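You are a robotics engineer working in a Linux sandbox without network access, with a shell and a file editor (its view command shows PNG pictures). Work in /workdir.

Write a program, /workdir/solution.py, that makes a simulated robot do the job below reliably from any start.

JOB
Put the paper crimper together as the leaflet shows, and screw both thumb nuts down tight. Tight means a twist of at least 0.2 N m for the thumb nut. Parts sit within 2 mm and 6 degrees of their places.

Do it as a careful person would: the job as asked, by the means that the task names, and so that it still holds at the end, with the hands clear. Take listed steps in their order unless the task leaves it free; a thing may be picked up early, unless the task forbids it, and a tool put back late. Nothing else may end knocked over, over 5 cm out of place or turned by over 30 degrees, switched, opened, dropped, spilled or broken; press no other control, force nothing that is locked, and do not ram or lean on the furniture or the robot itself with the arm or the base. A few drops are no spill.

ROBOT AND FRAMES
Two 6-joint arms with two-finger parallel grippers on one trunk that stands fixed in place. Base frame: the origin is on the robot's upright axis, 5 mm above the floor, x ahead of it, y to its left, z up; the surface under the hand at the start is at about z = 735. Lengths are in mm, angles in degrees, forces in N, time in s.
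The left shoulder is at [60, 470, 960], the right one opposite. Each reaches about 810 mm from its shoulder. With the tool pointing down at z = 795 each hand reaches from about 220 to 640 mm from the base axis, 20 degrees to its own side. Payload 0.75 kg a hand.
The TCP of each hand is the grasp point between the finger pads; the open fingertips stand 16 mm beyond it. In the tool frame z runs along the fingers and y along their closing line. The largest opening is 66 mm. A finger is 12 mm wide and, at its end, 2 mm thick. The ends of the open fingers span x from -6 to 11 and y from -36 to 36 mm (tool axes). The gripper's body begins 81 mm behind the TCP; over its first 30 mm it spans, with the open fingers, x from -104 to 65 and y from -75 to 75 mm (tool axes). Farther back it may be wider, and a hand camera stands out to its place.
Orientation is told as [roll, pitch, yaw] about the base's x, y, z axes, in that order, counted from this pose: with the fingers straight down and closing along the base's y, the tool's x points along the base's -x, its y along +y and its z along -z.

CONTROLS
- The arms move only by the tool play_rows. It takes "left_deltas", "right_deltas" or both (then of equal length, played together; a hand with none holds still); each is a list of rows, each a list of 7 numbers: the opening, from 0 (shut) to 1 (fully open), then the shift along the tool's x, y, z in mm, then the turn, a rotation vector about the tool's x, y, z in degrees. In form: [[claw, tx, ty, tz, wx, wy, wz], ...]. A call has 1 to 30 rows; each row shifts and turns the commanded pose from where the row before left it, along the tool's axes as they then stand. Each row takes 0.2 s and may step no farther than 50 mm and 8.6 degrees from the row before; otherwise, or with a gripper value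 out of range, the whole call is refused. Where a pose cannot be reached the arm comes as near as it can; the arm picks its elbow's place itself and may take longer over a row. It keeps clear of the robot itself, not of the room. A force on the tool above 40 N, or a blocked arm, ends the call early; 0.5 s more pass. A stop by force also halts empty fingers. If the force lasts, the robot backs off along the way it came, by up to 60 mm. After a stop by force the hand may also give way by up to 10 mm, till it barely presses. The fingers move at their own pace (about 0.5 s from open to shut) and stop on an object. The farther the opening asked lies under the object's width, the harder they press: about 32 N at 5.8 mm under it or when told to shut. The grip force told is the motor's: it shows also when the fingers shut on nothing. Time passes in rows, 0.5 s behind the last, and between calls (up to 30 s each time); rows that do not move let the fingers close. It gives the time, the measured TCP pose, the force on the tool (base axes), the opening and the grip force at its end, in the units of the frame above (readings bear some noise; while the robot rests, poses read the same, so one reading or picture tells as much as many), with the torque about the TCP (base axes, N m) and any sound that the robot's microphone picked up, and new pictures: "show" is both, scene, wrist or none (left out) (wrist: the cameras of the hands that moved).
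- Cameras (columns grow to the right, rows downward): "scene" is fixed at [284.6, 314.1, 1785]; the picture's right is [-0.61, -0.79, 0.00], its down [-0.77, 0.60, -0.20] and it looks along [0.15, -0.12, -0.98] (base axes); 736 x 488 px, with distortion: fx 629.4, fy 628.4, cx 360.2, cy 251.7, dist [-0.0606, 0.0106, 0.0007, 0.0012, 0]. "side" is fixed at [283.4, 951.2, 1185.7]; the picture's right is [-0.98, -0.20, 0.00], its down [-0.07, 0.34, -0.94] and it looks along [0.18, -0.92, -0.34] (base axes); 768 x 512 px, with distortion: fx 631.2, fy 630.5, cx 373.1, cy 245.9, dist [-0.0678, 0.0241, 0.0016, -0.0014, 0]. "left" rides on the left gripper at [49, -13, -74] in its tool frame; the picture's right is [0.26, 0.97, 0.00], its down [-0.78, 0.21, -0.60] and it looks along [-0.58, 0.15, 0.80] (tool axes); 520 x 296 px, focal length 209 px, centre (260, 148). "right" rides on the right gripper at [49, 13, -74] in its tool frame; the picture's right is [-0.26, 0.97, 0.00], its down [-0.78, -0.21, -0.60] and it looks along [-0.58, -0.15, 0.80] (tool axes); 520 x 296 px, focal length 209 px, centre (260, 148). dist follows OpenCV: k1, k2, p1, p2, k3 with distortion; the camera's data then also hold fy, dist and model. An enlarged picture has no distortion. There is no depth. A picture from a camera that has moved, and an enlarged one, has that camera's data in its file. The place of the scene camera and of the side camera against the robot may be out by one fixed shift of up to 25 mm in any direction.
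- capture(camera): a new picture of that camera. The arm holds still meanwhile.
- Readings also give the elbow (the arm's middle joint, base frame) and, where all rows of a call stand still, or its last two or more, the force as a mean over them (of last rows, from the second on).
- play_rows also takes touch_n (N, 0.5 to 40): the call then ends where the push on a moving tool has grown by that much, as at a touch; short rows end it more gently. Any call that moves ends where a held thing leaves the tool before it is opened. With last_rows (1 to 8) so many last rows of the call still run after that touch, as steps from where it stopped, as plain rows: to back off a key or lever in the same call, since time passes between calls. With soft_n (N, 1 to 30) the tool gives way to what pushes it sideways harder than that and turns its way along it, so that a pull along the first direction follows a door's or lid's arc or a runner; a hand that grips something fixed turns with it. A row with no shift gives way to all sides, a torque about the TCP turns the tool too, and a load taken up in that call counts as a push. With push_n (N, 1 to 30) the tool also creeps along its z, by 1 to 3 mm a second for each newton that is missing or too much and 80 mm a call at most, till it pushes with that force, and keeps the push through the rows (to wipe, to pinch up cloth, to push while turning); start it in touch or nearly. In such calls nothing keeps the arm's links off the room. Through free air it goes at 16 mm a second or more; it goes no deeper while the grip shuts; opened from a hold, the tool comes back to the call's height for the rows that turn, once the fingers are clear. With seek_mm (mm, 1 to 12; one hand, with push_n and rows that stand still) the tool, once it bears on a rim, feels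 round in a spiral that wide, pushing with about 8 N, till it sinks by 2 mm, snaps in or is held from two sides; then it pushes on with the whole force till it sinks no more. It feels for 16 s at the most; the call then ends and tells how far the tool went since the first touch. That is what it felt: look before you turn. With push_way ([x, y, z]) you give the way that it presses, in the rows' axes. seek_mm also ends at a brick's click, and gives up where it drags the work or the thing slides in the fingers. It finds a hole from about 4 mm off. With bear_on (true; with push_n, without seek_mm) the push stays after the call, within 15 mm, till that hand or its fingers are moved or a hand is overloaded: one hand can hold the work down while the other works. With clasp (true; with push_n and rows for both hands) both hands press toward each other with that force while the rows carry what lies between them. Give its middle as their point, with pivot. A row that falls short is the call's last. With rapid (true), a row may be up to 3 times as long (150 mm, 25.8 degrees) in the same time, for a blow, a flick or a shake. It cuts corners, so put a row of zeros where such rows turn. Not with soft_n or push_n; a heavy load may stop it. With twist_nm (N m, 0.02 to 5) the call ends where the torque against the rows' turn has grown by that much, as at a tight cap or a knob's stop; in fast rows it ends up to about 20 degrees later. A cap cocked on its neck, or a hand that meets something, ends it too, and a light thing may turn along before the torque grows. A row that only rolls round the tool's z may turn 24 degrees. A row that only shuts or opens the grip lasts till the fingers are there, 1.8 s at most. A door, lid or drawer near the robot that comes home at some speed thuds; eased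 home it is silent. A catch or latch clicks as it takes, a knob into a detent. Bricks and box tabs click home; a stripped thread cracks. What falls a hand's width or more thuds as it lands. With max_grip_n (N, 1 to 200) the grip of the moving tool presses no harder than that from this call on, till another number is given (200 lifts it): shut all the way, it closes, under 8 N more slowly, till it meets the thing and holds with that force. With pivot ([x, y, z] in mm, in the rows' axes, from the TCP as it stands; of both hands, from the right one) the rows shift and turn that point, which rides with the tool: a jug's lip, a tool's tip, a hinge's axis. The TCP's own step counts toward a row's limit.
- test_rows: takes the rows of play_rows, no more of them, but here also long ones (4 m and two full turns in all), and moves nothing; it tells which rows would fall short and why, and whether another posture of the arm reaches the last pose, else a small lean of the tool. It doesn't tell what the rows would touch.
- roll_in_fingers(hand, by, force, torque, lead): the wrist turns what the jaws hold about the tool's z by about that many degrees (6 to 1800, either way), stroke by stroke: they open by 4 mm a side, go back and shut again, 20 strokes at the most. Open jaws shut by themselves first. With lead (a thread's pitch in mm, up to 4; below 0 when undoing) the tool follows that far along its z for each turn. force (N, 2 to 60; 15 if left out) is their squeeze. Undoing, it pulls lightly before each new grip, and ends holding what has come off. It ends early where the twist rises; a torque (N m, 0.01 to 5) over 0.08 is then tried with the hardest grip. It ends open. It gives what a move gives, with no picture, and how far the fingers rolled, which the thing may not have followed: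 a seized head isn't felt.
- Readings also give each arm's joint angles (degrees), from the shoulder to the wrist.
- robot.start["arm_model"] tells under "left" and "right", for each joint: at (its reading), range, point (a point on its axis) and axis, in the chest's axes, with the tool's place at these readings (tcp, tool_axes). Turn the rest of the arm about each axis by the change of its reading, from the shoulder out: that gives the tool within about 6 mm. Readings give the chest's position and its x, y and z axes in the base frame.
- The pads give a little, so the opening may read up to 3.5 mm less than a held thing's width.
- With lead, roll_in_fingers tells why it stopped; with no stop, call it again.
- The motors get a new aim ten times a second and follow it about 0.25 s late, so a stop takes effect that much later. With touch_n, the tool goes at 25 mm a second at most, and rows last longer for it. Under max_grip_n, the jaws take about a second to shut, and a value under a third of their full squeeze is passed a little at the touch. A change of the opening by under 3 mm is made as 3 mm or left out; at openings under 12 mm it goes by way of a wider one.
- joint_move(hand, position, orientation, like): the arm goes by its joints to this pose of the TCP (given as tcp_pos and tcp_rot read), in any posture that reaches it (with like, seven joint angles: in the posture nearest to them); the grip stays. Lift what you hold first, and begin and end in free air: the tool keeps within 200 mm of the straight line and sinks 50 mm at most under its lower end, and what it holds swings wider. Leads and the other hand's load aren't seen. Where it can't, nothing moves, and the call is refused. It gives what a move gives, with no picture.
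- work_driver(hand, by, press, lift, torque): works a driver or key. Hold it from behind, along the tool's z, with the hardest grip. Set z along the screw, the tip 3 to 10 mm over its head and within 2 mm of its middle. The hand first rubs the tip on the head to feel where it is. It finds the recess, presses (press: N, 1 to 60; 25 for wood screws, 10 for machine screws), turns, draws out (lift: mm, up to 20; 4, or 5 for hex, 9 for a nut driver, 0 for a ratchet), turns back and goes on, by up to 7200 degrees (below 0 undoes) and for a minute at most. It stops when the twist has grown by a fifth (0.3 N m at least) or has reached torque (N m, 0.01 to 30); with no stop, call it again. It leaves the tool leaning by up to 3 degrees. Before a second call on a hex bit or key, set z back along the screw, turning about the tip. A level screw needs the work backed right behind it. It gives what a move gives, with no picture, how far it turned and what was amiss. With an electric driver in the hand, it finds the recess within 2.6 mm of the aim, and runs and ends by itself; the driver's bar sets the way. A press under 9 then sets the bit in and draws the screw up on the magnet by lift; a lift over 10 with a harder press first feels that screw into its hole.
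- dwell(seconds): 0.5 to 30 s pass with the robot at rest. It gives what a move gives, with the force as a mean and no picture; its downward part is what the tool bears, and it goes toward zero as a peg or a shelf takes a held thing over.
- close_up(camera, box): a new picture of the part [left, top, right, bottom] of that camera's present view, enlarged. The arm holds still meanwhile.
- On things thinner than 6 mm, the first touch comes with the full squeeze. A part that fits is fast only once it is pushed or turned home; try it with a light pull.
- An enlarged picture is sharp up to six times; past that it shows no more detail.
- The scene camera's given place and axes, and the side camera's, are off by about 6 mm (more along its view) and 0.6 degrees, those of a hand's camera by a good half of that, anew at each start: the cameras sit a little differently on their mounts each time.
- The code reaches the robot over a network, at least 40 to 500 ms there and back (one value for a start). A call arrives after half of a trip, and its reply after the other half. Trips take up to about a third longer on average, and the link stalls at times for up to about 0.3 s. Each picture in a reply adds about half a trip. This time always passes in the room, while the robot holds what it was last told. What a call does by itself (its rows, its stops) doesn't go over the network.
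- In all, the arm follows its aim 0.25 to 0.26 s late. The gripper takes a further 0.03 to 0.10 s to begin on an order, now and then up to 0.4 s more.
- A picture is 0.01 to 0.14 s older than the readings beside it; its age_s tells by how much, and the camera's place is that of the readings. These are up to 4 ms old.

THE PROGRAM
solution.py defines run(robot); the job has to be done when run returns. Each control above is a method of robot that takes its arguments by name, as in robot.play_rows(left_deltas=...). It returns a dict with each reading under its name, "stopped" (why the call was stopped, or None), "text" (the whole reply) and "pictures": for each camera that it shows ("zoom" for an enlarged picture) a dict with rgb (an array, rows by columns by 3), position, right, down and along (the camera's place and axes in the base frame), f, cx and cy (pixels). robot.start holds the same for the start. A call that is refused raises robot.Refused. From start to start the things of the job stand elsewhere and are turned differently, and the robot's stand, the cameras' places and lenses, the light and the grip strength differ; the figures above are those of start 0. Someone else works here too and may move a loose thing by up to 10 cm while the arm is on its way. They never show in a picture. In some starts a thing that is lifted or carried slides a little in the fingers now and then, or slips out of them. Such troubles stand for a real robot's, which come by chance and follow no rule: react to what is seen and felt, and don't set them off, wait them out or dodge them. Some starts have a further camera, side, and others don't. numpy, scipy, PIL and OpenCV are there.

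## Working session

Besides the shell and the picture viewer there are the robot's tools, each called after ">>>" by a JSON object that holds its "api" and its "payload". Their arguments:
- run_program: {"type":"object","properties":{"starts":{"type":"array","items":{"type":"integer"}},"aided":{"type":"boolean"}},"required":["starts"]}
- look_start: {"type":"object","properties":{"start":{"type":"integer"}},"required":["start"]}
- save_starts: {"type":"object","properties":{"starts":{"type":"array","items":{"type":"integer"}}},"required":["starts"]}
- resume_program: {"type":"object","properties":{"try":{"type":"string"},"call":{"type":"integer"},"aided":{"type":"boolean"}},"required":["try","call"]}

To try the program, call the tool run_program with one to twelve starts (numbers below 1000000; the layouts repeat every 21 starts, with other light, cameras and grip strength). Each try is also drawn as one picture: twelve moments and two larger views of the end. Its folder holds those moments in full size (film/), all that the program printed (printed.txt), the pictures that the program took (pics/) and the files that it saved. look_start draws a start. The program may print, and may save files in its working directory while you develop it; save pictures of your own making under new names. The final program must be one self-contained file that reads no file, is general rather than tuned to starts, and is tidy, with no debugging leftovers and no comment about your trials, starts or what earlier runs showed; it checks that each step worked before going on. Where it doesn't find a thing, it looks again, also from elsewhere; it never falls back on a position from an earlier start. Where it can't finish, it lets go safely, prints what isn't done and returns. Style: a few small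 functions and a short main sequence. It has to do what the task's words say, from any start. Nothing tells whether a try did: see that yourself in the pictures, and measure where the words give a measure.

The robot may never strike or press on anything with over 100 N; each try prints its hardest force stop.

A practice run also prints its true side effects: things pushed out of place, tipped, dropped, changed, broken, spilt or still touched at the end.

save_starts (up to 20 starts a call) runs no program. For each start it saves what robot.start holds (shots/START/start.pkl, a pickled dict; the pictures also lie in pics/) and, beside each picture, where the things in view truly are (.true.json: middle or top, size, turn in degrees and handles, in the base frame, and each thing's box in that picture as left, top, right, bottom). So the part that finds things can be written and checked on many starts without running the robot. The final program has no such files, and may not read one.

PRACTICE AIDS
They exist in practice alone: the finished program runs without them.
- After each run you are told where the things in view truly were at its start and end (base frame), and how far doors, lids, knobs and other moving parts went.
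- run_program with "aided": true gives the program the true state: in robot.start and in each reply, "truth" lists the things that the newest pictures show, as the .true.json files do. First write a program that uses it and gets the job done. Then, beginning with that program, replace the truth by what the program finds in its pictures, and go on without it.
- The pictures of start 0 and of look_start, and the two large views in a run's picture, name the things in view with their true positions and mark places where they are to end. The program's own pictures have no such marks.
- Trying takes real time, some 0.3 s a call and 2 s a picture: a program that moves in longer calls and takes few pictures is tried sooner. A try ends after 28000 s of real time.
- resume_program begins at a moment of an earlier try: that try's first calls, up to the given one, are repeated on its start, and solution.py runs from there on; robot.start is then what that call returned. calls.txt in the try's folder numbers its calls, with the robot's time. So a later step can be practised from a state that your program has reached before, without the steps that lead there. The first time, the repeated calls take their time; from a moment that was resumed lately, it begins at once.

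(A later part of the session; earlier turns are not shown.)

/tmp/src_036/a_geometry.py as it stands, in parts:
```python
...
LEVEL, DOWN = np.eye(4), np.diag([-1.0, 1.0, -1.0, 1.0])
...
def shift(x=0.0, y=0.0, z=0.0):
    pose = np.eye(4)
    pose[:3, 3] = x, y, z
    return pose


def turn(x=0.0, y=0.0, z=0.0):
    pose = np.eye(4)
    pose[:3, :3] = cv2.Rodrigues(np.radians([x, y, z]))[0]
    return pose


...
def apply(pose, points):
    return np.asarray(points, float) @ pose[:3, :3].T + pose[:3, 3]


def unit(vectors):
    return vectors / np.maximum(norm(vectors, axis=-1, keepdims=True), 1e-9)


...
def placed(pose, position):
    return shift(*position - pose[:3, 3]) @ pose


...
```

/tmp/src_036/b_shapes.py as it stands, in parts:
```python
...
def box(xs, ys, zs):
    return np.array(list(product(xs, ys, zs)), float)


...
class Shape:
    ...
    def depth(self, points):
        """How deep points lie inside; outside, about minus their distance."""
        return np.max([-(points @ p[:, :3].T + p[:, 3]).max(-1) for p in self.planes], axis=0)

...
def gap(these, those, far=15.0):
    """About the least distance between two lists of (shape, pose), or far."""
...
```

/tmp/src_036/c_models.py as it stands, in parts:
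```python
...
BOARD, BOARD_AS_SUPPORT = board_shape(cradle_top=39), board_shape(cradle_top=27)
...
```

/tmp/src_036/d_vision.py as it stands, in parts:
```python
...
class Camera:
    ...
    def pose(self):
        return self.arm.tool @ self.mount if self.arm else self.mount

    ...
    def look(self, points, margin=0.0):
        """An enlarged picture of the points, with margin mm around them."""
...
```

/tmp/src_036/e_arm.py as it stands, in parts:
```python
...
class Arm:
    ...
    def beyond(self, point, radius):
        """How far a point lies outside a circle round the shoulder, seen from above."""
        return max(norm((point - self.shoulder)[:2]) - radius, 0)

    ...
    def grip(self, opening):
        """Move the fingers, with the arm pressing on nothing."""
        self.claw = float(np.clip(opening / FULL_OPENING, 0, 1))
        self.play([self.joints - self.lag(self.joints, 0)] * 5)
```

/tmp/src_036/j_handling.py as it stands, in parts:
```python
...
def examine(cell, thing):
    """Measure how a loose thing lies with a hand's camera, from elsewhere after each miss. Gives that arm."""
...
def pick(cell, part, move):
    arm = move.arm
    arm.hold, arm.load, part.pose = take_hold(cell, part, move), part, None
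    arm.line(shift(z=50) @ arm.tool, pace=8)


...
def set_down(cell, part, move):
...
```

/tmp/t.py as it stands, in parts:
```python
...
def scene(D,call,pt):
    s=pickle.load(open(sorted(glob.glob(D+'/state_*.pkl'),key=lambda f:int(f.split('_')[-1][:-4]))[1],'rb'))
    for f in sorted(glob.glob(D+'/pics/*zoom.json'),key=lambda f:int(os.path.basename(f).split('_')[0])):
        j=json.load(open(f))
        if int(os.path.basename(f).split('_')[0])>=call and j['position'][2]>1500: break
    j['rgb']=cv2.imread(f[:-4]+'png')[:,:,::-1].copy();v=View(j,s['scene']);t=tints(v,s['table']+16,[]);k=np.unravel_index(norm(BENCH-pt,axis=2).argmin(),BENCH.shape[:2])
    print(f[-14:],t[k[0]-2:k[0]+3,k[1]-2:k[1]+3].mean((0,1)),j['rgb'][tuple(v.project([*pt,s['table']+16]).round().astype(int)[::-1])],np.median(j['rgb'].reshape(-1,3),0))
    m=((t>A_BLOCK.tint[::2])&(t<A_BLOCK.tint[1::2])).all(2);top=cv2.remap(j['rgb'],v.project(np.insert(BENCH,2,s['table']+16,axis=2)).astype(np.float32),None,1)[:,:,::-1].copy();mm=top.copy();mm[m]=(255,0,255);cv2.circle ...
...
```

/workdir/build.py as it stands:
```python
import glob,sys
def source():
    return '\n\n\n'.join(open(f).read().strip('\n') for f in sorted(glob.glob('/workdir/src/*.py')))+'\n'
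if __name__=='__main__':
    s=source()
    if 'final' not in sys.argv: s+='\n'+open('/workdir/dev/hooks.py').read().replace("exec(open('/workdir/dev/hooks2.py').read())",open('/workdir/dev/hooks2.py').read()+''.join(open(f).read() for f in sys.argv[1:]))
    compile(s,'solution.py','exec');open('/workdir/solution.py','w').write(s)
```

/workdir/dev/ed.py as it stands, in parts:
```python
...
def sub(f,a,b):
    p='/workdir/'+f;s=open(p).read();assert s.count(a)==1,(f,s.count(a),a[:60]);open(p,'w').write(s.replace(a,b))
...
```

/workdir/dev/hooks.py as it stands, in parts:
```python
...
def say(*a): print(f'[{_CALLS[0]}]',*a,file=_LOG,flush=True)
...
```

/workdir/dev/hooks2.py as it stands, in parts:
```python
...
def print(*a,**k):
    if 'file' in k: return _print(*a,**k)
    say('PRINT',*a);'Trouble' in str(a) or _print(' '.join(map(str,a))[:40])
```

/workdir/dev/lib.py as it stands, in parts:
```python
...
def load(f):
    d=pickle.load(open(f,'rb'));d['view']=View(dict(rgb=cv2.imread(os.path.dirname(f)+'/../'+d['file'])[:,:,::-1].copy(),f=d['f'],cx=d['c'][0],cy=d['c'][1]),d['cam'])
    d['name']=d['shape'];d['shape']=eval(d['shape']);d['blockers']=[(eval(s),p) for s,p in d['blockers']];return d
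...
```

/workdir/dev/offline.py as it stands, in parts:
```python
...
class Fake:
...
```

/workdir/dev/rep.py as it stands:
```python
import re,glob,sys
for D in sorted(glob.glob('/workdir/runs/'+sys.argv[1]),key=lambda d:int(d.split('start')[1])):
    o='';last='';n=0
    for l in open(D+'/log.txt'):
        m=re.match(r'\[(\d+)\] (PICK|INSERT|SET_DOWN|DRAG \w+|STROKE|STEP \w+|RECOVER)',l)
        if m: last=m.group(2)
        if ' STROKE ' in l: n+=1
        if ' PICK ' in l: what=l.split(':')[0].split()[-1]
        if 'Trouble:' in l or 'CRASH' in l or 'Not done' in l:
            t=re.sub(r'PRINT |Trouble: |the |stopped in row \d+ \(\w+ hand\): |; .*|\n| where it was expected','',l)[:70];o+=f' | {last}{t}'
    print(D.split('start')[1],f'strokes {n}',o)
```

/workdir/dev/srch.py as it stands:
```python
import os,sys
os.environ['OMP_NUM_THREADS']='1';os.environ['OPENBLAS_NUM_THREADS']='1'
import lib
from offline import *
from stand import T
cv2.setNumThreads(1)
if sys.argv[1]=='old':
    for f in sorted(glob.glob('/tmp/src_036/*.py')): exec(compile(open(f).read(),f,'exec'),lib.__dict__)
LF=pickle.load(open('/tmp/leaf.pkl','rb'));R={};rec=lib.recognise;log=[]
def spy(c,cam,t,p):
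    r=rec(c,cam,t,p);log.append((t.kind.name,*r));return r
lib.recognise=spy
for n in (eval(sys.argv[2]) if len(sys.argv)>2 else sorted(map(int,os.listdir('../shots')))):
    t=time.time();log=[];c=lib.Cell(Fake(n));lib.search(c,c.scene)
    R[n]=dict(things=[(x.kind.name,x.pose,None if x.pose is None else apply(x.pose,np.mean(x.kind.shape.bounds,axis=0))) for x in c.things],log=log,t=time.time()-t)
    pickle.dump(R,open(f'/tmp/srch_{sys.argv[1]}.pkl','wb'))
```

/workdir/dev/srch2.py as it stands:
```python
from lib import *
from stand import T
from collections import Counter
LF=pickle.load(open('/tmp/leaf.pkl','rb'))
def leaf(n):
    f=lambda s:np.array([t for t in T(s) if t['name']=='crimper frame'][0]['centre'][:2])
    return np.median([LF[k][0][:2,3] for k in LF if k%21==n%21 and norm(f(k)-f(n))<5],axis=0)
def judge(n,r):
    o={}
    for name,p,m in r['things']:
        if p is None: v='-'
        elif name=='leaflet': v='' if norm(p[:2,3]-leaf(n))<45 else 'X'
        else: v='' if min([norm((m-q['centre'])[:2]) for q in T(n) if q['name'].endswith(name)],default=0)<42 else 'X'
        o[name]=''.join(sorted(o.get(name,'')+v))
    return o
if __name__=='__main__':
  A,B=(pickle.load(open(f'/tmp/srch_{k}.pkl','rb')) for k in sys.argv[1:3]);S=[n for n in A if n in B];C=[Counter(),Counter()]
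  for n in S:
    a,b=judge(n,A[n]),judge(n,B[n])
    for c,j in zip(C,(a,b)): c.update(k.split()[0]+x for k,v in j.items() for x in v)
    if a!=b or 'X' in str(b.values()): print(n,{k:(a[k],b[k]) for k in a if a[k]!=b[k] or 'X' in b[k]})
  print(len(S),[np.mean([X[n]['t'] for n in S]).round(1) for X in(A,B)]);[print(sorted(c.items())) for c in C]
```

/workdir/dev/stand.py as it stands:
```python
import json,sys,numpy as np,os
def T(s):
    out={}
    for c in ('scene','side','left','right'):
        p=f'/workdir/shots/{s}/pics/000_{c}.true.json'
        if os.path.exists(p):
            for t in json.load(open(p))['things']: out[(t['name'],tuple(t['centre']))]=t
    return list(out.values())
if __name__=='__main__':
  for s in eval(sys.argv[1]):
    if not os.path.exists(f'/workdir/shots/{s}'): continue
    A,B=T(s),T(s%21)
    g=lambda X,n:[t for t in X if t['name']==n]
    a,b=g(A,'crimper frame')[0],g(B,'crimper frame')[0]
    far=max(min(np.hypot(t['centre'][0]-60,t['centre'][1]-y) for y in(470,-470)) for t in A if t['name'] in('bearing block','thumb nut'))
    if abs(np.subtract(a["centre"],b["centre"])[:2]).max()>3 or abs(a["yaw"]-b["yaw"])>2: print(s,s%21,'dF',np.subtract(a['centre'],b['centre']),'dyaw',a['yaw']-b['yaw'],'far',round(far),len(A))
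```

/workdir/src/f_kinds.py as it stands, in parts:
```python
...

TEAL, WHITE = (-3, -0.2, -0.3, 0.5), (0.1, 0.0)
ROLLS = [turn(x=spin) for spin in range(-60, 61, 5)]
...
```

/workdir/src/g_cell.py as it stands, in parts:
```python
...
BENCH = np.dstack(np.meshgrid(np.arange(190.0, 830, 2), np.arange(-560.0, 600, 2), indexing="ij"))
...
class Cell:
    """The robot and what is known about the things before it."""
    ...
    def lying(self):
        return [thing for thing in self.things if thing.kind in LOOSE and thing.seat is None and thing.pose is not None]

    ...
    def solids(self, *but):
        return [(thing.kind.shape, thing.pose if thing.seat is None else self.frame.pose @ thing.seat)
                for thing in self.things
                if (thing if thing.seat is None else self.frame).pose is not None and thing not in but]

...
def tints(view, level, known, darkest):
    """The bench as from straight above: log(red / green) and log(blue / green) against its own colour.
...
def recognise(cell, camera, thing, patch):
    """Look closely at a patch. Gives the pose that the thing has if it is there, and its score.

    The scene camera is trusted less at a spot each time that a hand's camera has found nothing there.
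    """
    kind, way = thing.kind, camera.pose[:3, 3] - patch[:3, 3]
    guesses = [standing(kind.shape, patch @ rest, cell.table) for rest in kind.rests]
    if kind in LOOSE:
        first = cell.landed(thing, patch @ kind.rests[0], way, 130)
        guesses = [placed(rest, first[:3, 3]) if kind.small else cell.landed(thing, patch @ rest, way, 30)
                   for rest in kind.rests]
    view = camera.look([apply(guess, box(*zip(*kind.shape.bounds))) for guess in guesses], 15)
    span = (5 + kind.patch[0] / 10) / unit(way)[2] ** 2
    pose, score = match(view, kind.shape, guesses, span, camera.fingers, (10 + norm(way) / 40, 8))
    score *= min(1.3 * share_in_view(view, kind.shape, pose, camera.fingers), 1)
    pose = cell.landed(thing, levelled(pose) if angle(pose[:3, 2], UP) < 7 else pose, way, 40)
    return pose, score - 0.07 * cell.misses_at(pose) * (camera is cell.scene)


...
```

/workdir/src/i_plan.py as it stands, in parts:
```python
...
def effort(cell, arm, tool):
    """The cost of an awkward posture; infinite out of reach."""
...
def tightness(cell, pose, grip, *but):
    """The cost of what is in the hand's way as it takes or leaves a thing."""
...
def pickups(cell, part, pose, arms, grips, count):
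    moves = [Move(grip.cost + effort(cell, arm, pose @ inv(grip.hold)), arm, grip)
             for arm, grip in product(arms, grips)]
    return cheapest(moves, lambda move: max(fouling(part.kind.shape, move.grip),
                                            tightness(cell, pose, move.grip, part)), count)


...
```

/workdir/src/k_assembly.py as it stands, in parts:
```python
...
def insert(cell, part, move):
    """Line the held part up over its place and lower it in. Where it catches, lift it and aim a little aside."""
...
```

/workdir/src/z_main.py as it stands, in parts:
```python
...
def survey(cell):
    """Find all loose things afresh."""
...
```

```bash
cd /workdir/dev && python - <<'E'
from ed import *
sub('src/g_cell.py','''    view = camera.look([apply(guess, box(*zip(*kind.shape.bounds))) for guess in guesses], 15)
    span = (5 + kind.patch[0] / 10) / unit(way)[2] ** 2
''','''    span = max(kind.patch[0] / 5, 7) / unit(way)[2] ** 2
    view = camera.look([apply(guess, box(*zip(*kind.shape.bounds))) for guess in guesses], 11 + span / 2)
''')
sub('src/f_kinds.py','(-3, -0.2, -0.3, 0.5)','(-3, -0.14, -0.3, 0.5)')
E
(timeout 570 python srch.py new '[1011,1019,1041,1032,1097,217,163,1030,1009,1074,1056,*range(20),*range(200,209)]' > /tmp/o1 2>&1 &); OMP_NUM_THREADS=1 python - <<'E'
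from offline import *
from stand import T
from srch2 import leaf
R=[]
for n in sorted(map(int,os.listdir('../shots'))):
    c=Cell(Fake(n));view=c.scene.look(np.insert(BENCH[::20,::20],2,735,axis=2),100);t=tints(view,755,[],.2);m=BENCH[...,0]<leaf(n)[0]-30
    for f in T(n):
        if f['name'] in('crimper frame','top plate'): m&=norm(BENCH-f['centre'][:2],axis=2)>125
    R.append((n,(t[m,0]<-.14).sum(),(t[m,0]<-.1).sum()))
R=np.array(R);print(R[np.argsort(-R[:,1])[:9]].T)
E
while pgrep -f srch.py >/dev/null; do sleep 5; done; cat /tmp/o1
```

```text
[[1043  163  217 1041 1012 1097 1010    4    8]
 [ 250  245   80   22    2    1    1    0    0]
 [ 291  304   88   32    5    1    1    0    0]]
```

```bash
cd /workdir/dev && python srch2.py old new; python - <<'E'
from srch2 import *
B=pickle.load(open('/tmp/srch_new.pkl','rb'))
for n in list(B)[:11]: print(n,{k:v for k,v in judge(n,B[n]).items() if v})
E
```

```text
1 {'bearing block': ('X', '')}
3 {'bearing block': ('X', 'X')}
12 {'bearing block': ('X', 'X')}
17 {'frame': ('-', ''), 'bearing block': ('X', 'X')}
19 {'frame': ('-', '')}
163 {'leaflet': ('X', '')}
203 {'bearing block': ('-', 'X')}
204 {'bearing block': ('', 'X')}
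206 {'thumb nut': ('-', '')}
208 {'parts board': ('-', '')}
217 {'leaflet': ('X', ''), 'parts board': ('-', ''), 'drive roller': ('', '-')}
1011 {'leaflet': ('X', '-')}
34 [np.float64(10.1), np.float64(13.6)]
[('bearing-', 8), ('bearingX', 4), ('frame-', 5), ('leafletX', 3), ('parts-', 6), ('thumb-', 15), ('top-', 9), ('upper-', 1)]
[('bearing-', 7), ('bearingX', 5), ('drive-', 1), ('frame-', 3), ('leaflet-', 1), ('parts-', 4), ('thumb-', 14), ('top-', 9), ('upper-', 1)]
1011 {'leaflet': '-'}
1019 {}
1041 {'upper roller': '-', 'top plate': '-'}
1032 {'top plate': '-'}
1097 {}
217 {'drive roller': '-', 'top plate': '-', 'thumb nut': '-'}
163 {'parts board': '-', 'top plate': '-', 'thumb nut': '--', 'bearing block': '-'}
1030 {'bearing block': '-'}
1009 {}
1074 {}
1056 {'frame': '-', 'parts board': '-', 'upper roller': '-', 'top plate': '-', 'thumb nut': '-', 'bearing block': 'X'}
```

```bash
cd /workdir/dev && python offline.py 217 1041
```

```text
217 13.8s  leafl 19 frame 31 parts 25 drive -- upper 28 top p -- thumb -- thumb 25 beari 24 beari 29
1041 13.7s  leafl -1 frame 26 parts 22 drive 22 upper -- top p -- thumb 17 thumb 17 beari 20 beari 21
```

View /workdir/v/a.png

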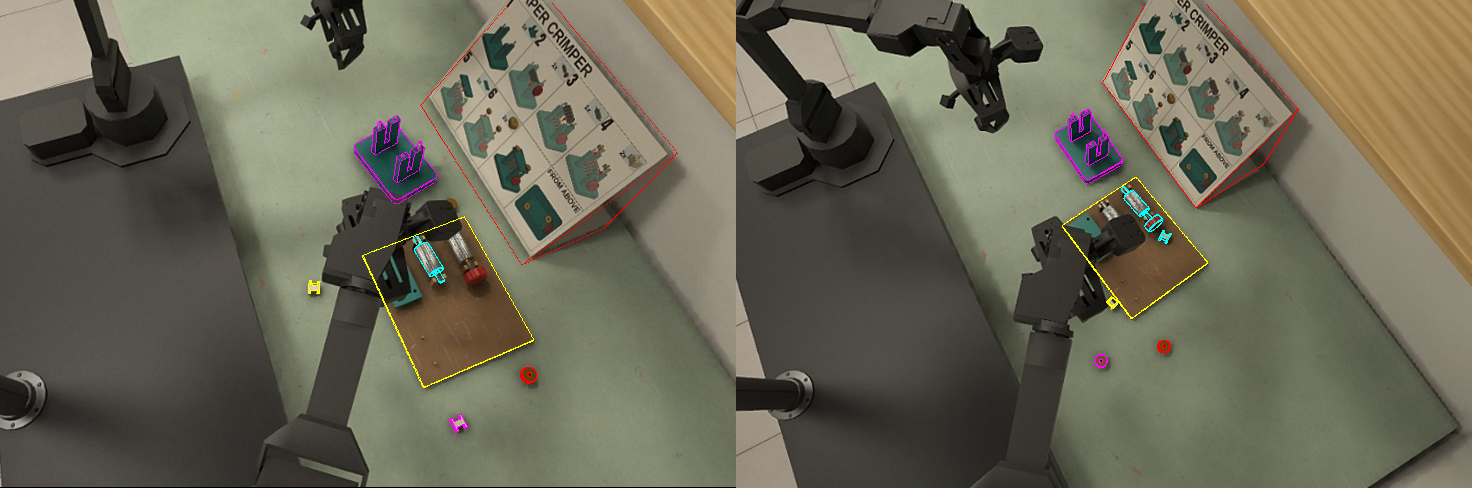

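```bash
cd /workdir && for f in runs/0[34]*/log.txt; do grep -m1 -o "grip [0-9.]*$" $f; done | cut -d' ' -f2 | sort -n | tr '\n' ' '; python build.py; cp -r src /tmp/src_044
```

```text
19.3 22.1 22.3 22.5 23.8 24.2 26.0 26.7 27.0 27.0 27.2 27.7 27.8 28.4 29.8 31.8 32.3 32.6 32.6 32.7 32.7 32.9 32.9 32.9 32.9 33.0 33.0 33.0 33.0 33.1 33.1 33.3 33.3 33.5 33.6 33.6 
```

>>> {"api": "run_program", "payload": {"starts": [147,1041,1097,300,301,302,303,304,305,306,307,308]}}

```text
start 147: the program ran to its end; ended at 1640 s after 919 calls; force stops 0; side effects: none; picture: runs/044_start147/film.png
truly, at the start (base frame, mm): crimper frame middle [562.0, 288.0, 801.0], turned -94.0 degrees; drive roller middle [565.0, 66.0, 774.0], turned 87.0 degrees; upper roller middle [500.0, 76.0, 774.0], turned -84.0 degrees; bearing block middle [497.0, -111.0, 758.0], turned -7.0 degrees; bearing block middle [472.0, -69.0, 758.0], turned -72.0 degrees; top plate middle [432.0, 70.0, 766.0], turned -90.0 degrees; thumb nut middle [315.0, 104.0, 750.0], turned -107.0 degrees; thumb nut middle [344.0, -187.0, 750.0], turned -148.0 degrees; crimper parts board middle [506.0, 6.0, 761.0], turned -90.0 degrees; crimper leaflet middle [793.0, 250.0, 874.0], turned -97.0 degrees
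truly, at the end (base frame, mm): crimper frame middle [550.0, 312.0, 801.0], turned -93.0 degrees; drive roller middle [549.0, 301.0, 789.0], turned 177.0 degrees; upper roller middle [551.0, 312.0, 818.0], turned 177.0 degrees; bearing block middle [553.0, 352.0, 831.0], turned 87.0 degrees; bearing block middle [548.0, 273.0, 831.0], turned 87.0 degrees; top plate middle [551.0, 312.0, 844.0], turned -93.0 degrees; thumb nut middle [567.0, 271.0, 856.0], turned -84.0 degrees; thumb nut middle [534.0, 353.0, 856.0], turned -117.0 degrees
A thumb nut is down, with 0.37 N m at th
A thumb nut is down, with 0.38 N m at th
The crimper is assembled and both thumb

start 1041: the program ran to its end; ended at 1626 s after 980 calls; force stops 0; side effects: none; picture: runs/044_start1041/film.png
truly, at the start (base frame, mm): crimper frame middle [564.0, 242.0, 800.0], turned -87.0 degrees; drive roller middle [589.0, 40.0, 773.0], turned 95.0 degrees; upper roller middle [523.0, 42.0, 773.0], turned -86.0 degrees; bearing block middle [605.0, -47.0, 757.0], turned -57.0 degrees; bearing block middle [425.0, -123.0, 750.0], turned 104.0 degrees; top plate middle [456.0, 28.0, 765.0], turned -83.0 degrees; thumb nut middle [345.0, -219.0, 749.0], turned -143.0 degrees; thumb nut middle [477.0, -256.0, 749.0], turned 18.0 degrees; crimper parts board middle [537.0, -27.0, 761.0], turned -83.0 degrees
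truly, at the end (base frame, mm): crimper frame middle [532.0, 290.0, 800.0], turned -86.0 degrees; drive roller middle [532.0, 280.0, 788.0], turned -176.0 degrees; upper roller middle [532.0, 290.0, 817.0], turned -176.0 degrees; bearing block middle [529.0, 330.0, 830.0], turned 94.0 degrees; top plate middle [532.0, 289.0, 843.0], turned -86.0 degrees; thumb nut middle [510.0, 328.0, 855.0], turned -77.0 degrees; thumb nut middle [554.0, 251.0, 855.0], turned -23.0 degrees
A thumb nut is down, with 0.38 N m at th
A thumb nut is down, with 0.37 N m at th
The crimper is assembled and both thumb

start 1097: the program ran to its end; ended at 1618 s after 928 calls; force stops 0; side effects: none; picture: runs/044_start1097/film.png
truly, at the start (base frame, mm): crimper frame middle [455.0, 253.0, 804.0], turned -67.0 degrees; drive roller middle [562.0, 43.0, 777.0], turned 98.0 degrees; upper roller middle [496.0, 43.0, 777.0], turned -78.0 degrees; bearing block middle [509.0, -235.0, 753.0], turned 153.0 degrees; bearing block middle [302.0, -220.0, 753.0], turned -154.0 degrees; top plate middle [430.0, 28.0, 769.0], turned -81.0 degrees; thumb nut middle [565.0, -117.0, 761.0], turned 110.0 degrees; thumb nut middle [502.0, -94.0, 761.0], turned -179.0 degrees; crimper parts board middle [512.0, -25.0, 765.0], turned -81.0 degrees
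truly, at the end (base frame, mm): crimper frame middle [455.0, 252.0, 804.0], turned -67.0 degrees; drive roller middle [459.0, 243.0, 792.0], turned -157.0 degrees; upper roller middle [455.0, 253.0, 822.0], turned -157.0 degrees; bearing block middle [470.0, 216.0, 835.0], turned -67.0 degrees; bearing block middle [440.0, 289.0, 835.0], turned -67.0 degrees; top plate middle [455.0, 253.0, 847.0], turned -67.0 degrees; thumb nut middle [422.0, 282.0, 859.0], turned -175.0 degrees; thumb nut middle [488.0, 223.0, 859.0], turned 98.0 degrees
A thumb nut is down, with 0.38 N m at th
A thumb nut is down, with 0.38 N m at th
The crimper is assembled and both thumb

start 300: the program ran to its end; ended at 2107 s after 1056 calls; force stops 0; side effects: none; picture: runs/044_start300/film.png
truly, at the start (base frame, mm): crimper frame middle [471.0, 233.0, 800.0], turned -98.0 degrees; drive roller middle [563.0, 47.0, 773.0], turned 89.0 degrees; upper roller middle [497.0, 57.0, 773.0], turned -95.0 degrees; bearing block middle [337.0, -28.0, 749.0], turned -165.0 degrees; bearing block middle [415.0, -163.0, 750.0], turned 141.0 degrees; top plate middle [429.0, 51.0, 765.0], turned -89.0 degrees; thumb nut middle [620.0, -218.0, 749.0], turned -85.0 degrees; thumb nut middle [622.0, -85.0, 752.0], turned 76.0 degrees; crimper parts board middle [503.0, -13.0, 760.0], turned -89.0 degrees
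truly, at the end (base frame, mm): crimper frame middle [471.0, 233.0, 800.0], turned -98.0 degrees; drive roller middle [469.0, 224.0, 788.0], turned 172.0 degrees; upper roller middle [471.0, 233.0, 817.0], turned -8.0 degrees; bearing block middle [465.0, 194.0, 830.0], turned -98.0 degrees; bearing block middle [476.0, 272.0, 830.0], turned -98.0 degrees; top plate middle [471.0, 233.0, 843.0], turned -99.0 degrees; thumb nut middle [457.0, 275.0, 855.0], turned 12.0 degrees; thumb nut middle [484.0, 191.0, 855.0], turned -28.0 degrees
A thumb nut is down, with 0.29 N m at th
A thumb nut is down, with 0.29 N m at th
The crimper is assembled and both thumb

start 301: the program ran to its end; ended at 1512 s after 959 calls; force stops 0; side effects: none; picture: runs/044_start301/film.png
truly, at the start (base frame, mm): crimper frame middle [530.0, 258.0, 789.0], turned -77.0 degrees; drive roller middle [571.0, 22.0, 762.0], turned 90.0 degrees; upper roller middle [505.0, 29.0, 762.0], turned -82.0 degrees; bearing block middle [442.0, -254.0, 738.0], turned 5.0 degrees; bearing block middle [289.0, 52.0, 738.0], turned 157.0 degrees; top plate middle [437.0, 21.0, 754.0], turned -87.0 degrees; thumb nut middle [598.0, 130.0, 738.0], turned -100.0 degrees; thumb nut middle [590.0, -221.0, 738.0], turned 54.0 degrees; crimper parts board middle [514.0, -40.0, 750.0], turned -87.0 degrees; crimper leaflet middle [778.0, 196.0, 863.0], turned -85.0 degrees
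truly, at the end (base frame, mm): crimper frame middle [522.0, 295.0, 789.0], turned -81.0 degrees; drive roller middle [524.0, 284.0, 777.0], turned -171.0 degrees; upper roller middle [521.0, 296.0, 806.0], turned -171.0 degrees; bearing block middle [516.0, 335.0, 820.0], turned 99.0 degrees; bearing block middle [528.0, 256.0, 820.0], turned -81.0 degrees; top plate middle [521.0, 295.0, 832.0], turned -81.0 degrees; thumb nut middle [547.0, 258.0, 844.0], turned 113.0 degrees; thumb nut middle [497.0, 331.0, 844.0], turned 139.0 degrees
A thumb nut is down, with 0.38 N m at th
A thumb nut is down, with 0.38 N m at th
The crimper is assembled and both thumb

start 302: the program ran to its end; ended at 1919 s after 1117 calls; force stops 0; side effects: none; picture: runs/044_start302/film.png
truly, at the start (base frame, mm): crimper frame middle [556.0, 181.0, 794.0], turned -57.0 degrees; drive roller middle [612.0, -57.0, 767.0], turned 92.0 degrees; upper roller middle [547.0, -51.0, 767.0], turned -90.0 degrees; bearing block middle [394.0, -17.0, 743.0], turned -83.0 degrees; bearing block middle [690.0, -183.0, 744.0], turned 94.0 degrees; top plate middle [479.0, -61.0, 759.0], turned -86.0 degrees; thumb nut middle [569.0, -176.0, 751.0], turned 120.0 degrees; thumb nut middle [265.0, -90.0, 743.0], turned 34.0 degrees; crimper parts board middle [557.0, -121.0, 754.0], turned -86.0 degrees
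truly, at the end (base frame, mm): crimper frame middle [492.0, 236.0, 794.0], turned -59.0 degrees; drive roller middle [497.0, 227.0, 782.0], turned -150.0 degrees; upper roller middle [492.0, 236.0, 811.0], turned -149.0 degrees; bearing block middle [512.0, 202.0, 824.0], turned -59.0 degrees; bearing block middle [472.0, 270.0, 824.0], turned 121.0 degrees; top plate middle [492.0, 235.0, 837.0], turned -59.0 degrees; thumb nut middle [529.0, 211.0, 849.0], turned 176.0 degrees; thumb nut middle [455.0, 260.0, 849.0], turned 55.0 degrees
A thumb nut is down, with 0.35 N m at th
A thumb nut is down, with 0.36 N m at th
The crimper is assembled and both thumb

start 303: the program ran to its end; ended at 1794 s after 1020 calls; force stops 0; side effects: none; picture: runs/044_start303/film.png
truly, at the start (base frame, mm): crimper frame middle [533.0, 260.0, 794.0], turned -94.0 degrees; drive roller middle [594.0, 80.0, 767.0], turned 95.0 degrees; upper roller middle [528.0, 83.0, 767.0], turned -86.0 degrees; bearing block middle [638.0, -45.0, 751.0], turned 63.0 degrees; bearing block middle [436.0, -107.0, 745.0], turned 36.0 degrees; top plate middle [461.0, 69.0, 759.0], turned -83.0 degrees; thumb nut middle [548.0, -167.0, 743.0], turned 178.0 degrees; thumb nut middle [384.0, 105.0, 743.0], turned -142.0 degrees; crimper parts board middle [542.0, 14.0, 755.0], turned -83.0 degrees
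truly, at the end (base frame, mm): crimper frame middle [532.0, 260.0, 794.0], turned -93.0 degrees; drive roller middle [532.0, 250.0, 782.0], turned 177.0 degrees; upper roller middle [533.0, 261.0, 811.0], turned -3.0 degrees; bearing block middle [530.0, 221.0, 824.0], turned -93.0 degrees; bearing block middle [535.0, 301.0, 824.0], turned -93.0 degrees; top plate middle [532.0, 260.0, 837.0], turned -93.0 degrees; thumb nut middle [516.0, 301.0, 849.0], turned -131.0 degrees; thumb nut middle [549.0, 219.0, 849.0], turned -176.0 degrees
A thumb nut is down, with 0.36 N m at th
A thumb nut is down, with 0.38 N m at th
The crimper is assembled and both thumb

start 304: the program ran to its end; ended at 1589 s after 1000 calls; force stops 0; side effects: none; picture: runs/044_start304/film.png
truly, at the start (base frame, mm): crimper frame middle [547.0, 261.0, 801.0], turned -100.0 degrees; drive roller middle [605.0, 78.0, 774.0], turned 89.0 degrees; upper roller middle [539.0, 86.0, 774.0], turned -84.0 degrees; bearing block middle [592.0, -104.0, 758.0], turned -111.0 degrees; bearing block middle [295.0, 90.0, 750.0], turned 66.0 degrees; top plate middle [471.0, 79.0, 766.0], turned -88.0 degrees; thumb nut middle [499.0, -194.0, 750.0], turned -180.0 degrees; thumb nut middle [452.0, -175.0, 750.0], turned -20.0 degrees; crimper parts board middle [546.0, 17.0, 762.0], turned -88.0 degrees
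truly, at the end (base frame, mm): crimper frame middle [544.0, 261.0, 801.0], turned -101.0 degrees; drive roller middle [542.0, 251.0, 789.0], turned 170.0 degrees; upper roller middle [544.0, 260.0, 818.0], turned -11.0 degrees; bearing block middle [552.0, 300.0, 831.0], turned 79.0 degrees; bearing block middle [537.0, 221.0, 831.0], turned 79.0 degrees; top plate middle [544.0, 261.0, 844.0], turned -101.0 degrees; thumb nut middle [533.0, 304.0, 856.0], turned -117.0 degrees; thumb nut middle [555.0, 218.0, 856.0], turned -13.0 degrees
A thumb nut is down, with 0.33 N m at th
A thumb nut is down, with 0.39 N m at th
The crimper is assembled and both thumb

start 305: the program ran to its end; ended at 1586 s after 987 calls; force stops 0; side effects: none; picture: runs/044_start305/film.png
truly, at the start (base frame, mm): crimper frame middle [495.0, 152.0, 793.0], turned -100.0 degrees; drive roller middle [553.0, -32.0, 766.0], turned 93.0 degrees; upper roller middle [487.0, -25.0, 766.0], turned -86.0 degrees; bearing block middle [331.0, -281.0, 743.0], turned 177.0 degrees; bearing block middle [579.0, -155.0, 751.0], turned -170.0 degrees; top plate middle [420.0, -35.0, 758.0], turned -86.0 degrees; thumb nut middle [474.0, -159.0, 750.0], turned 97.0 degrees; thumb nut middle [555.0, -211.0, 750.0], turned -56.0 degrees; crimper parts board middle [497.0, -95.0, 754.0], turned -86.0 degrees
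truly, at the end (base frame, mm): crimper frame middle [482.0, 179.0, 793.0], turned -100.0 degrees; drive roller middle [480.0, 169.0, 781.0], turned 171.0 degrees; upper roller middle [481.0, 178.0, 811.0], turned 170.0 degrees; bearing block middle [489.0, 218.0, 824.0], turned -100.0 degrees; bearing block middle [475.0, 139.0, 824.0], turned -100.0 degrees; top plate middle [482.0, 179.0, 836.0], turned -100.0 degrees; thumb nut middle [494.0, 136.0, 848.0], turned 148.0 degrees; thumb nut middle [470.0, 221.0, 848.0], turned 15.0 degrees
A thumb nut is down, with 0.38 N m at th
A thumb nut is down, with 0.38 N m at th
The crimper is assembled and both thumb

start 306: the program ran to its end; ended at 1790 s after 1004 calls; force stops 0; side effects: none; picture: runs/044_start306/film.png
truly, at the start (base frame, mm): crimper frame middle [564.0, 242.0, 794.0], turned -87.0 degrees; drive roller middle [589.0, 40.0, 767.0], turned 95.0 degrees; upper roller middle [523.0, 42.0, 767.0], turned -86.0 degrees; bearing block middle [605.0, -47.0, 751.0], turned -57.0 degrees; bearing block middle [425.0, -123.0, 744.0], turned 104.0 degrees; top plate middle [456.0, 28.0, 759.0], turned -83.0 degrees; thumb nut middle [345.0, -219.0, 743.0], turned -143.0 degrees; thumb nut middle [477.0, -256.0, 743.0], turned 18.0 degrees; crimper parts board middle [537.0, -27.0, 754.0], turned -83.0 degrees
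truly, at the end (base frame, mm): crimper frame middle [529.0, 289.0, 794.0], turned -87.0 degrees; drive roller middle [529.0, 279.0, 782.0], turned -176.0 degrees; upper roller middle [528.0, 290.0, 811.0], turned -177.0 degrees; bearing block middle [526.0, 329.0, 824.0], turned -87.0 degrees; top plate middle [528.0, 289.0, 837.0], turned -87.0 degrees; thumb nut middle [507.0, 328.0, 849.0], turned -100.0 degrees; thumb nut middle [550.0, 250.0, 849.0], turned 84.0 degrees
A thumb nut is down, with 0.41 N m at th
A thumb nut is down, with 0.36 N m at th
The crimper is assembled and both thumb

start 307: the program ran to its end; ended at 1650 s after 998 calls; force stops 0; side effects: none; picture: runs/044_start307/film.png
truly, at the start (base frame, mm): crimper frame middle [522.0, 234.0, 797.0], turned -90.0 degrees; drive roller middle [634.0, -20.0, 770.0], turned 82.0 degrees; upper roller middle [570.0, -4.0, 770.0], turned -86.0 degrees; bearing block middle [485.0, 104.0, 746.0], turned -159.0 degrees; bearing block middle [394.0, -78.0, 746.0], turned -129.0 degrees; top plate middle [502.0, -4.0, 762.0], turned -94.0 degrees; thumb nut middle [548.0, -197.0, 754.0], turned 150.0 degrees; thumb nut middle [637.0, 214.0, 746.0], turned 56.0 degrees; crimper parts board middle [570.0, -75.0, 757.0], turned -94.0 degrees
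truly, at the end (base frame, mm): crimper frame middle [490.0, 356.0, 797.0], turned -89.0 degrees; drive roller middle [490.0, 346.0, 785.0], turned -179.0 degrees; upper roller middle [490.0, 356.0, 814.0], turned -179.0 degrees; bearing block middle [491.0, 316.0, 827.0], turned -89.0 degrees; bearing block middle [490.0, 396.0, 827.0], turned -89.0 degrees; top plate middle [490.0, 356.0, 840.0], turned -89.0 degrees; thumb nut middle [471.0, 395.0, 852.0], turned -131.0 degrees; thumb nut middle [510.0, 316.0, 852.0], turned 77.0 degrees
A thumb nut is down, with 0.36 N m at th
A thumb nut is down, with 0.39 N m at th
The crimper is assembled and both thumb

start 308: the program ran to its end; ended at 1726 s after 1080 calls; force stops 0; side effects: none; picture: runs/044_start308/film.png
truly, at the start (base frame, mm): crimper frame middle [546.0, 178.0, 806.0], turned -75.0 degrees; drive roller middle [598.0, -55.0, 779.0], turned 101.0 degrees; upper roller middle [532.0, -55.0, 779.0], turned -86.0 degrees; bearing block middle [643.0, 69.0, 755.0], turned 100.0 degrees; bearing block middle [477.0, -226.0, 763.0], turned -168.0 degrees; top plate middle [466.0, -72.0, 771.0], turned -80.0 degrees; thumb nut middle [418.0, 208.0, 755.0], turned -148.0 degrees; thumb nut middle [643.0, -236.0, 763.0], turned -169.0 degrees; crimper parts board middle [549.0, -124.0, 767.0], turned -80.0 degrees
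truly, at the end (base frame, mm): crimper frame middle [514.0, 261.0, 806.0], turned -80.0 degrees; drive roller middle [516.0, 251.0, 794.0], turned -170.0 degrees; upper roller middle [514.0, 261.0, 823.0], turned -170.0 degrees; bearing block middle [521.0, 222.0, 837.0], turned 100.0 degrees; bearing block middle [507.0, 300.0, 837.0], turned -80.0 degrees; top plate middle [515.0, 262.0, 849.0], turned -80.0 degrees; thumb nut middle [540.0, 226.0, 861.0], turned -119.0 degrees; thumb nut middle [488.0, 297.0, 861.0], turned -80.0 degrees
A thumb nut is down, with 0.33 N m at th
A thumb nut is down, with 0.34 N m at th
The crimper is assembled and both thumb
```

```bash
cd /workdir; python dev/rep.py '044*'; grep -h "check_seat block" runs/044_start{1041,306}/log.txt | cut -c1-150; ls runs/044_start306/film; grep -c "search left\|search right" runs/044*/log.txt | grep -v ":0"; grep -l "grip 19.3" runs/0[34]*/log.txt
```

```text
147 strokes 18 
300 strokes 22  | PICK[316] left arm stopped: held thing left tool
301 strokes 19 
302 strokes 18  | INSERT[597] thumb nut is not
303 strokes 18 
304 strokes 18  | PICK[201] left arm stopped: held thing left tool
305 strokes 18  | PICK[465] thumb nut is not
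306 strokes 18  | PICK[333] bearing block is not | PICK[431] left arm stopped: held thing left tool
307 strokes 18 
308 strokes 18 
1041 strokes 19 
1097 strokes 19  | PICK[228] bearing block is not
[326]   check_seat block d173 0.84 moved [-0.3  0.3 -1.5  2.3 -0.8 -0. ] in frame [39.7  0.3 88.5] yaw -0.0 tilt 2.5
[385]   check_seat block d195 0.76 moved [-0.8  0.9 -1.9  2.5  1.7  0.5] in frame [-40.8   0.9  88.1] yaw 0.5 tilt 3.1
[324]   check_seat block d162 0.88 moved [-0.2  0.3 -0.8 -1.1  0.   1.5] in frame [39.8  0.3 89.2] yaw 1.5 tilt 1.1
[416]   check_seat block d206 0.88 moved [-0.6 -0.2 -0.8  0.2  0.1  0.2] in frame [-40.6  -0.2  89.2] yaw 0.2 tilt 0.3
00_0s.png
01_46s.png
02_100s.png
03_163s.png
04_257s.png
05_400s.png
06_653s.png
07_806s.png
08_996s.png
09_1227s.png
10_1510s.png
11_1790s.png
runs/033_start117/log.txt
```

View /workdir/runs/044_start306/film.png

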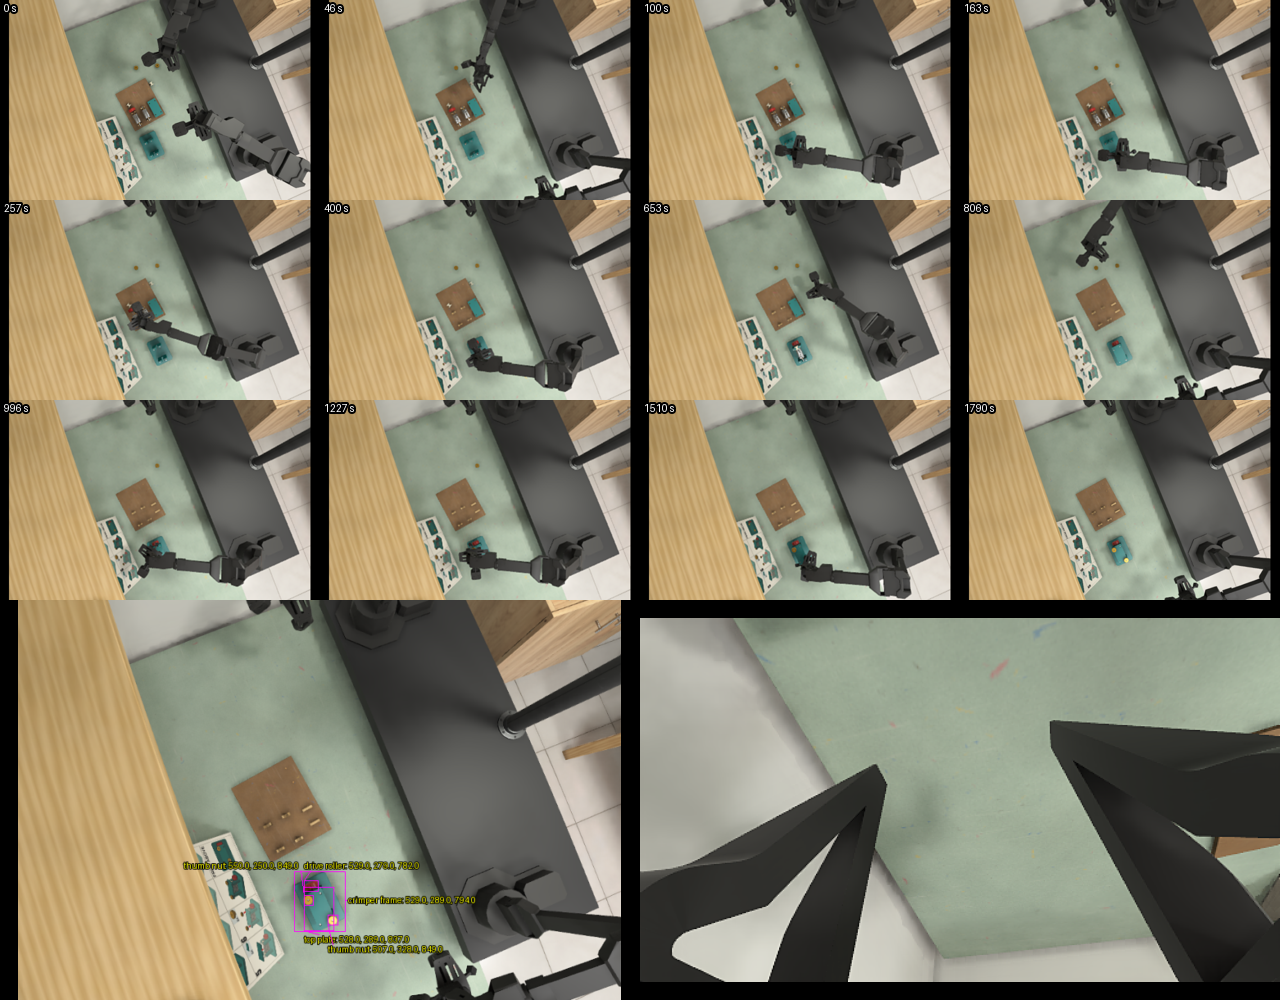

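```bash
cd /workdir && cat build.py && cat dev/x_hand.py && cat > dev/x_scr.py <<'E'
# dev only: scatter the small parts before the job
def scramble(cell):
    rng=np.random.default_rng(int(abs(cell.robot.start['left_tcp_pos'][0])*1000+len(_DONE)))
    while len(_DONE)<4:
        P=[p for p in cell.lying() if p.kind.small and all(norm(p.pose[:2,3]-d)>45 for d in _DONE)]
        if not P: break
        part=P[0];_DONE.append(np.zeros(2));examine(cell,part)
        picks=pickups(cell,part,part.pose,cell.arms,part.kind.grips,40)
        if not picks: _DONE[-1]=part.pose[:2,3];continue
        for _ in range(3000):
            m=picks[rng.integers(len(picks))];xy=rng.uniform((245,-340),(690,240))
            if min(a.beyond(np.r_[xy,0],690) for a in cell.arms)>0: continue
            z=cell.table+(30 if BOARD.depth(np.r_[apply(inv(cell.board.pose),(*xy,0))[:2],4])>-12 else 22)
            for _ in range(30):
                tool=turn(z=rng.uniform(0,360))@DOWN@turn(y=rng.uniform(-45,45));target=placed(tool@m.grip.hold,np.r_[xy,z])
                if effort(cell,m.arm,target@inv(m.grip.hold))<np.inf: break
            else: continue
            if min(gap([(part.kind.shape,shift(z=h)@target)],cell.solids(part,cell.board)) for h in(0,-12))>6 and gap([(part.kind.shape,target)],cell.solids(part))>3 and tightness(cell,target,m.grip,part)<3: break
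        else: _DONE[-1]=part.pose[:2,3];continue
        _DONE[-1]=xy;m.target=target;pick(cell,part,m);set_down(cell,part,m)
    survey(cell);say('SCRAMBLED')
_DONE=[]
JOB={'find the parts':JOB['find the parts'],'scramble':(scramble,),**JOB}
E
python build.py dev/x_scr.py
```

```text
import glob,sys
def source():
    return '\n\n\n'.join(open(f).read().strip('\n') for f in sorted(glob.glob('/workdir/src/*.py')))+'\n'
if __name__=='__main__':
    s=source()
    if 'final' not in sys.argv: s+='\n'+open('/workdir/dev/hooks.py').read().replace("exec(open('/workdir/dev/hooks2.py').read())",open('/workdir/dev/hooks2.py').read()+''.join(open(f).read() for f in sys.argv[1:]))
    compile(s,'solution.py','exec');open('/workdir/solution.py','w').write(s)
_gr=get_ready
def get_ready(cell):
    _gr(cell);say('HANDSEARCH')
    for t in cell.things[1:]: t.pose=None
    look_around(cell,*cell.things[1:]);say('HANDFOUND',[t.kind.name for t in cell.missing()])
    for t in cell.things[1:]: say('   HF',versus(t))
    survey(cell)
JOB['find the parts']=(get_ready,)
```

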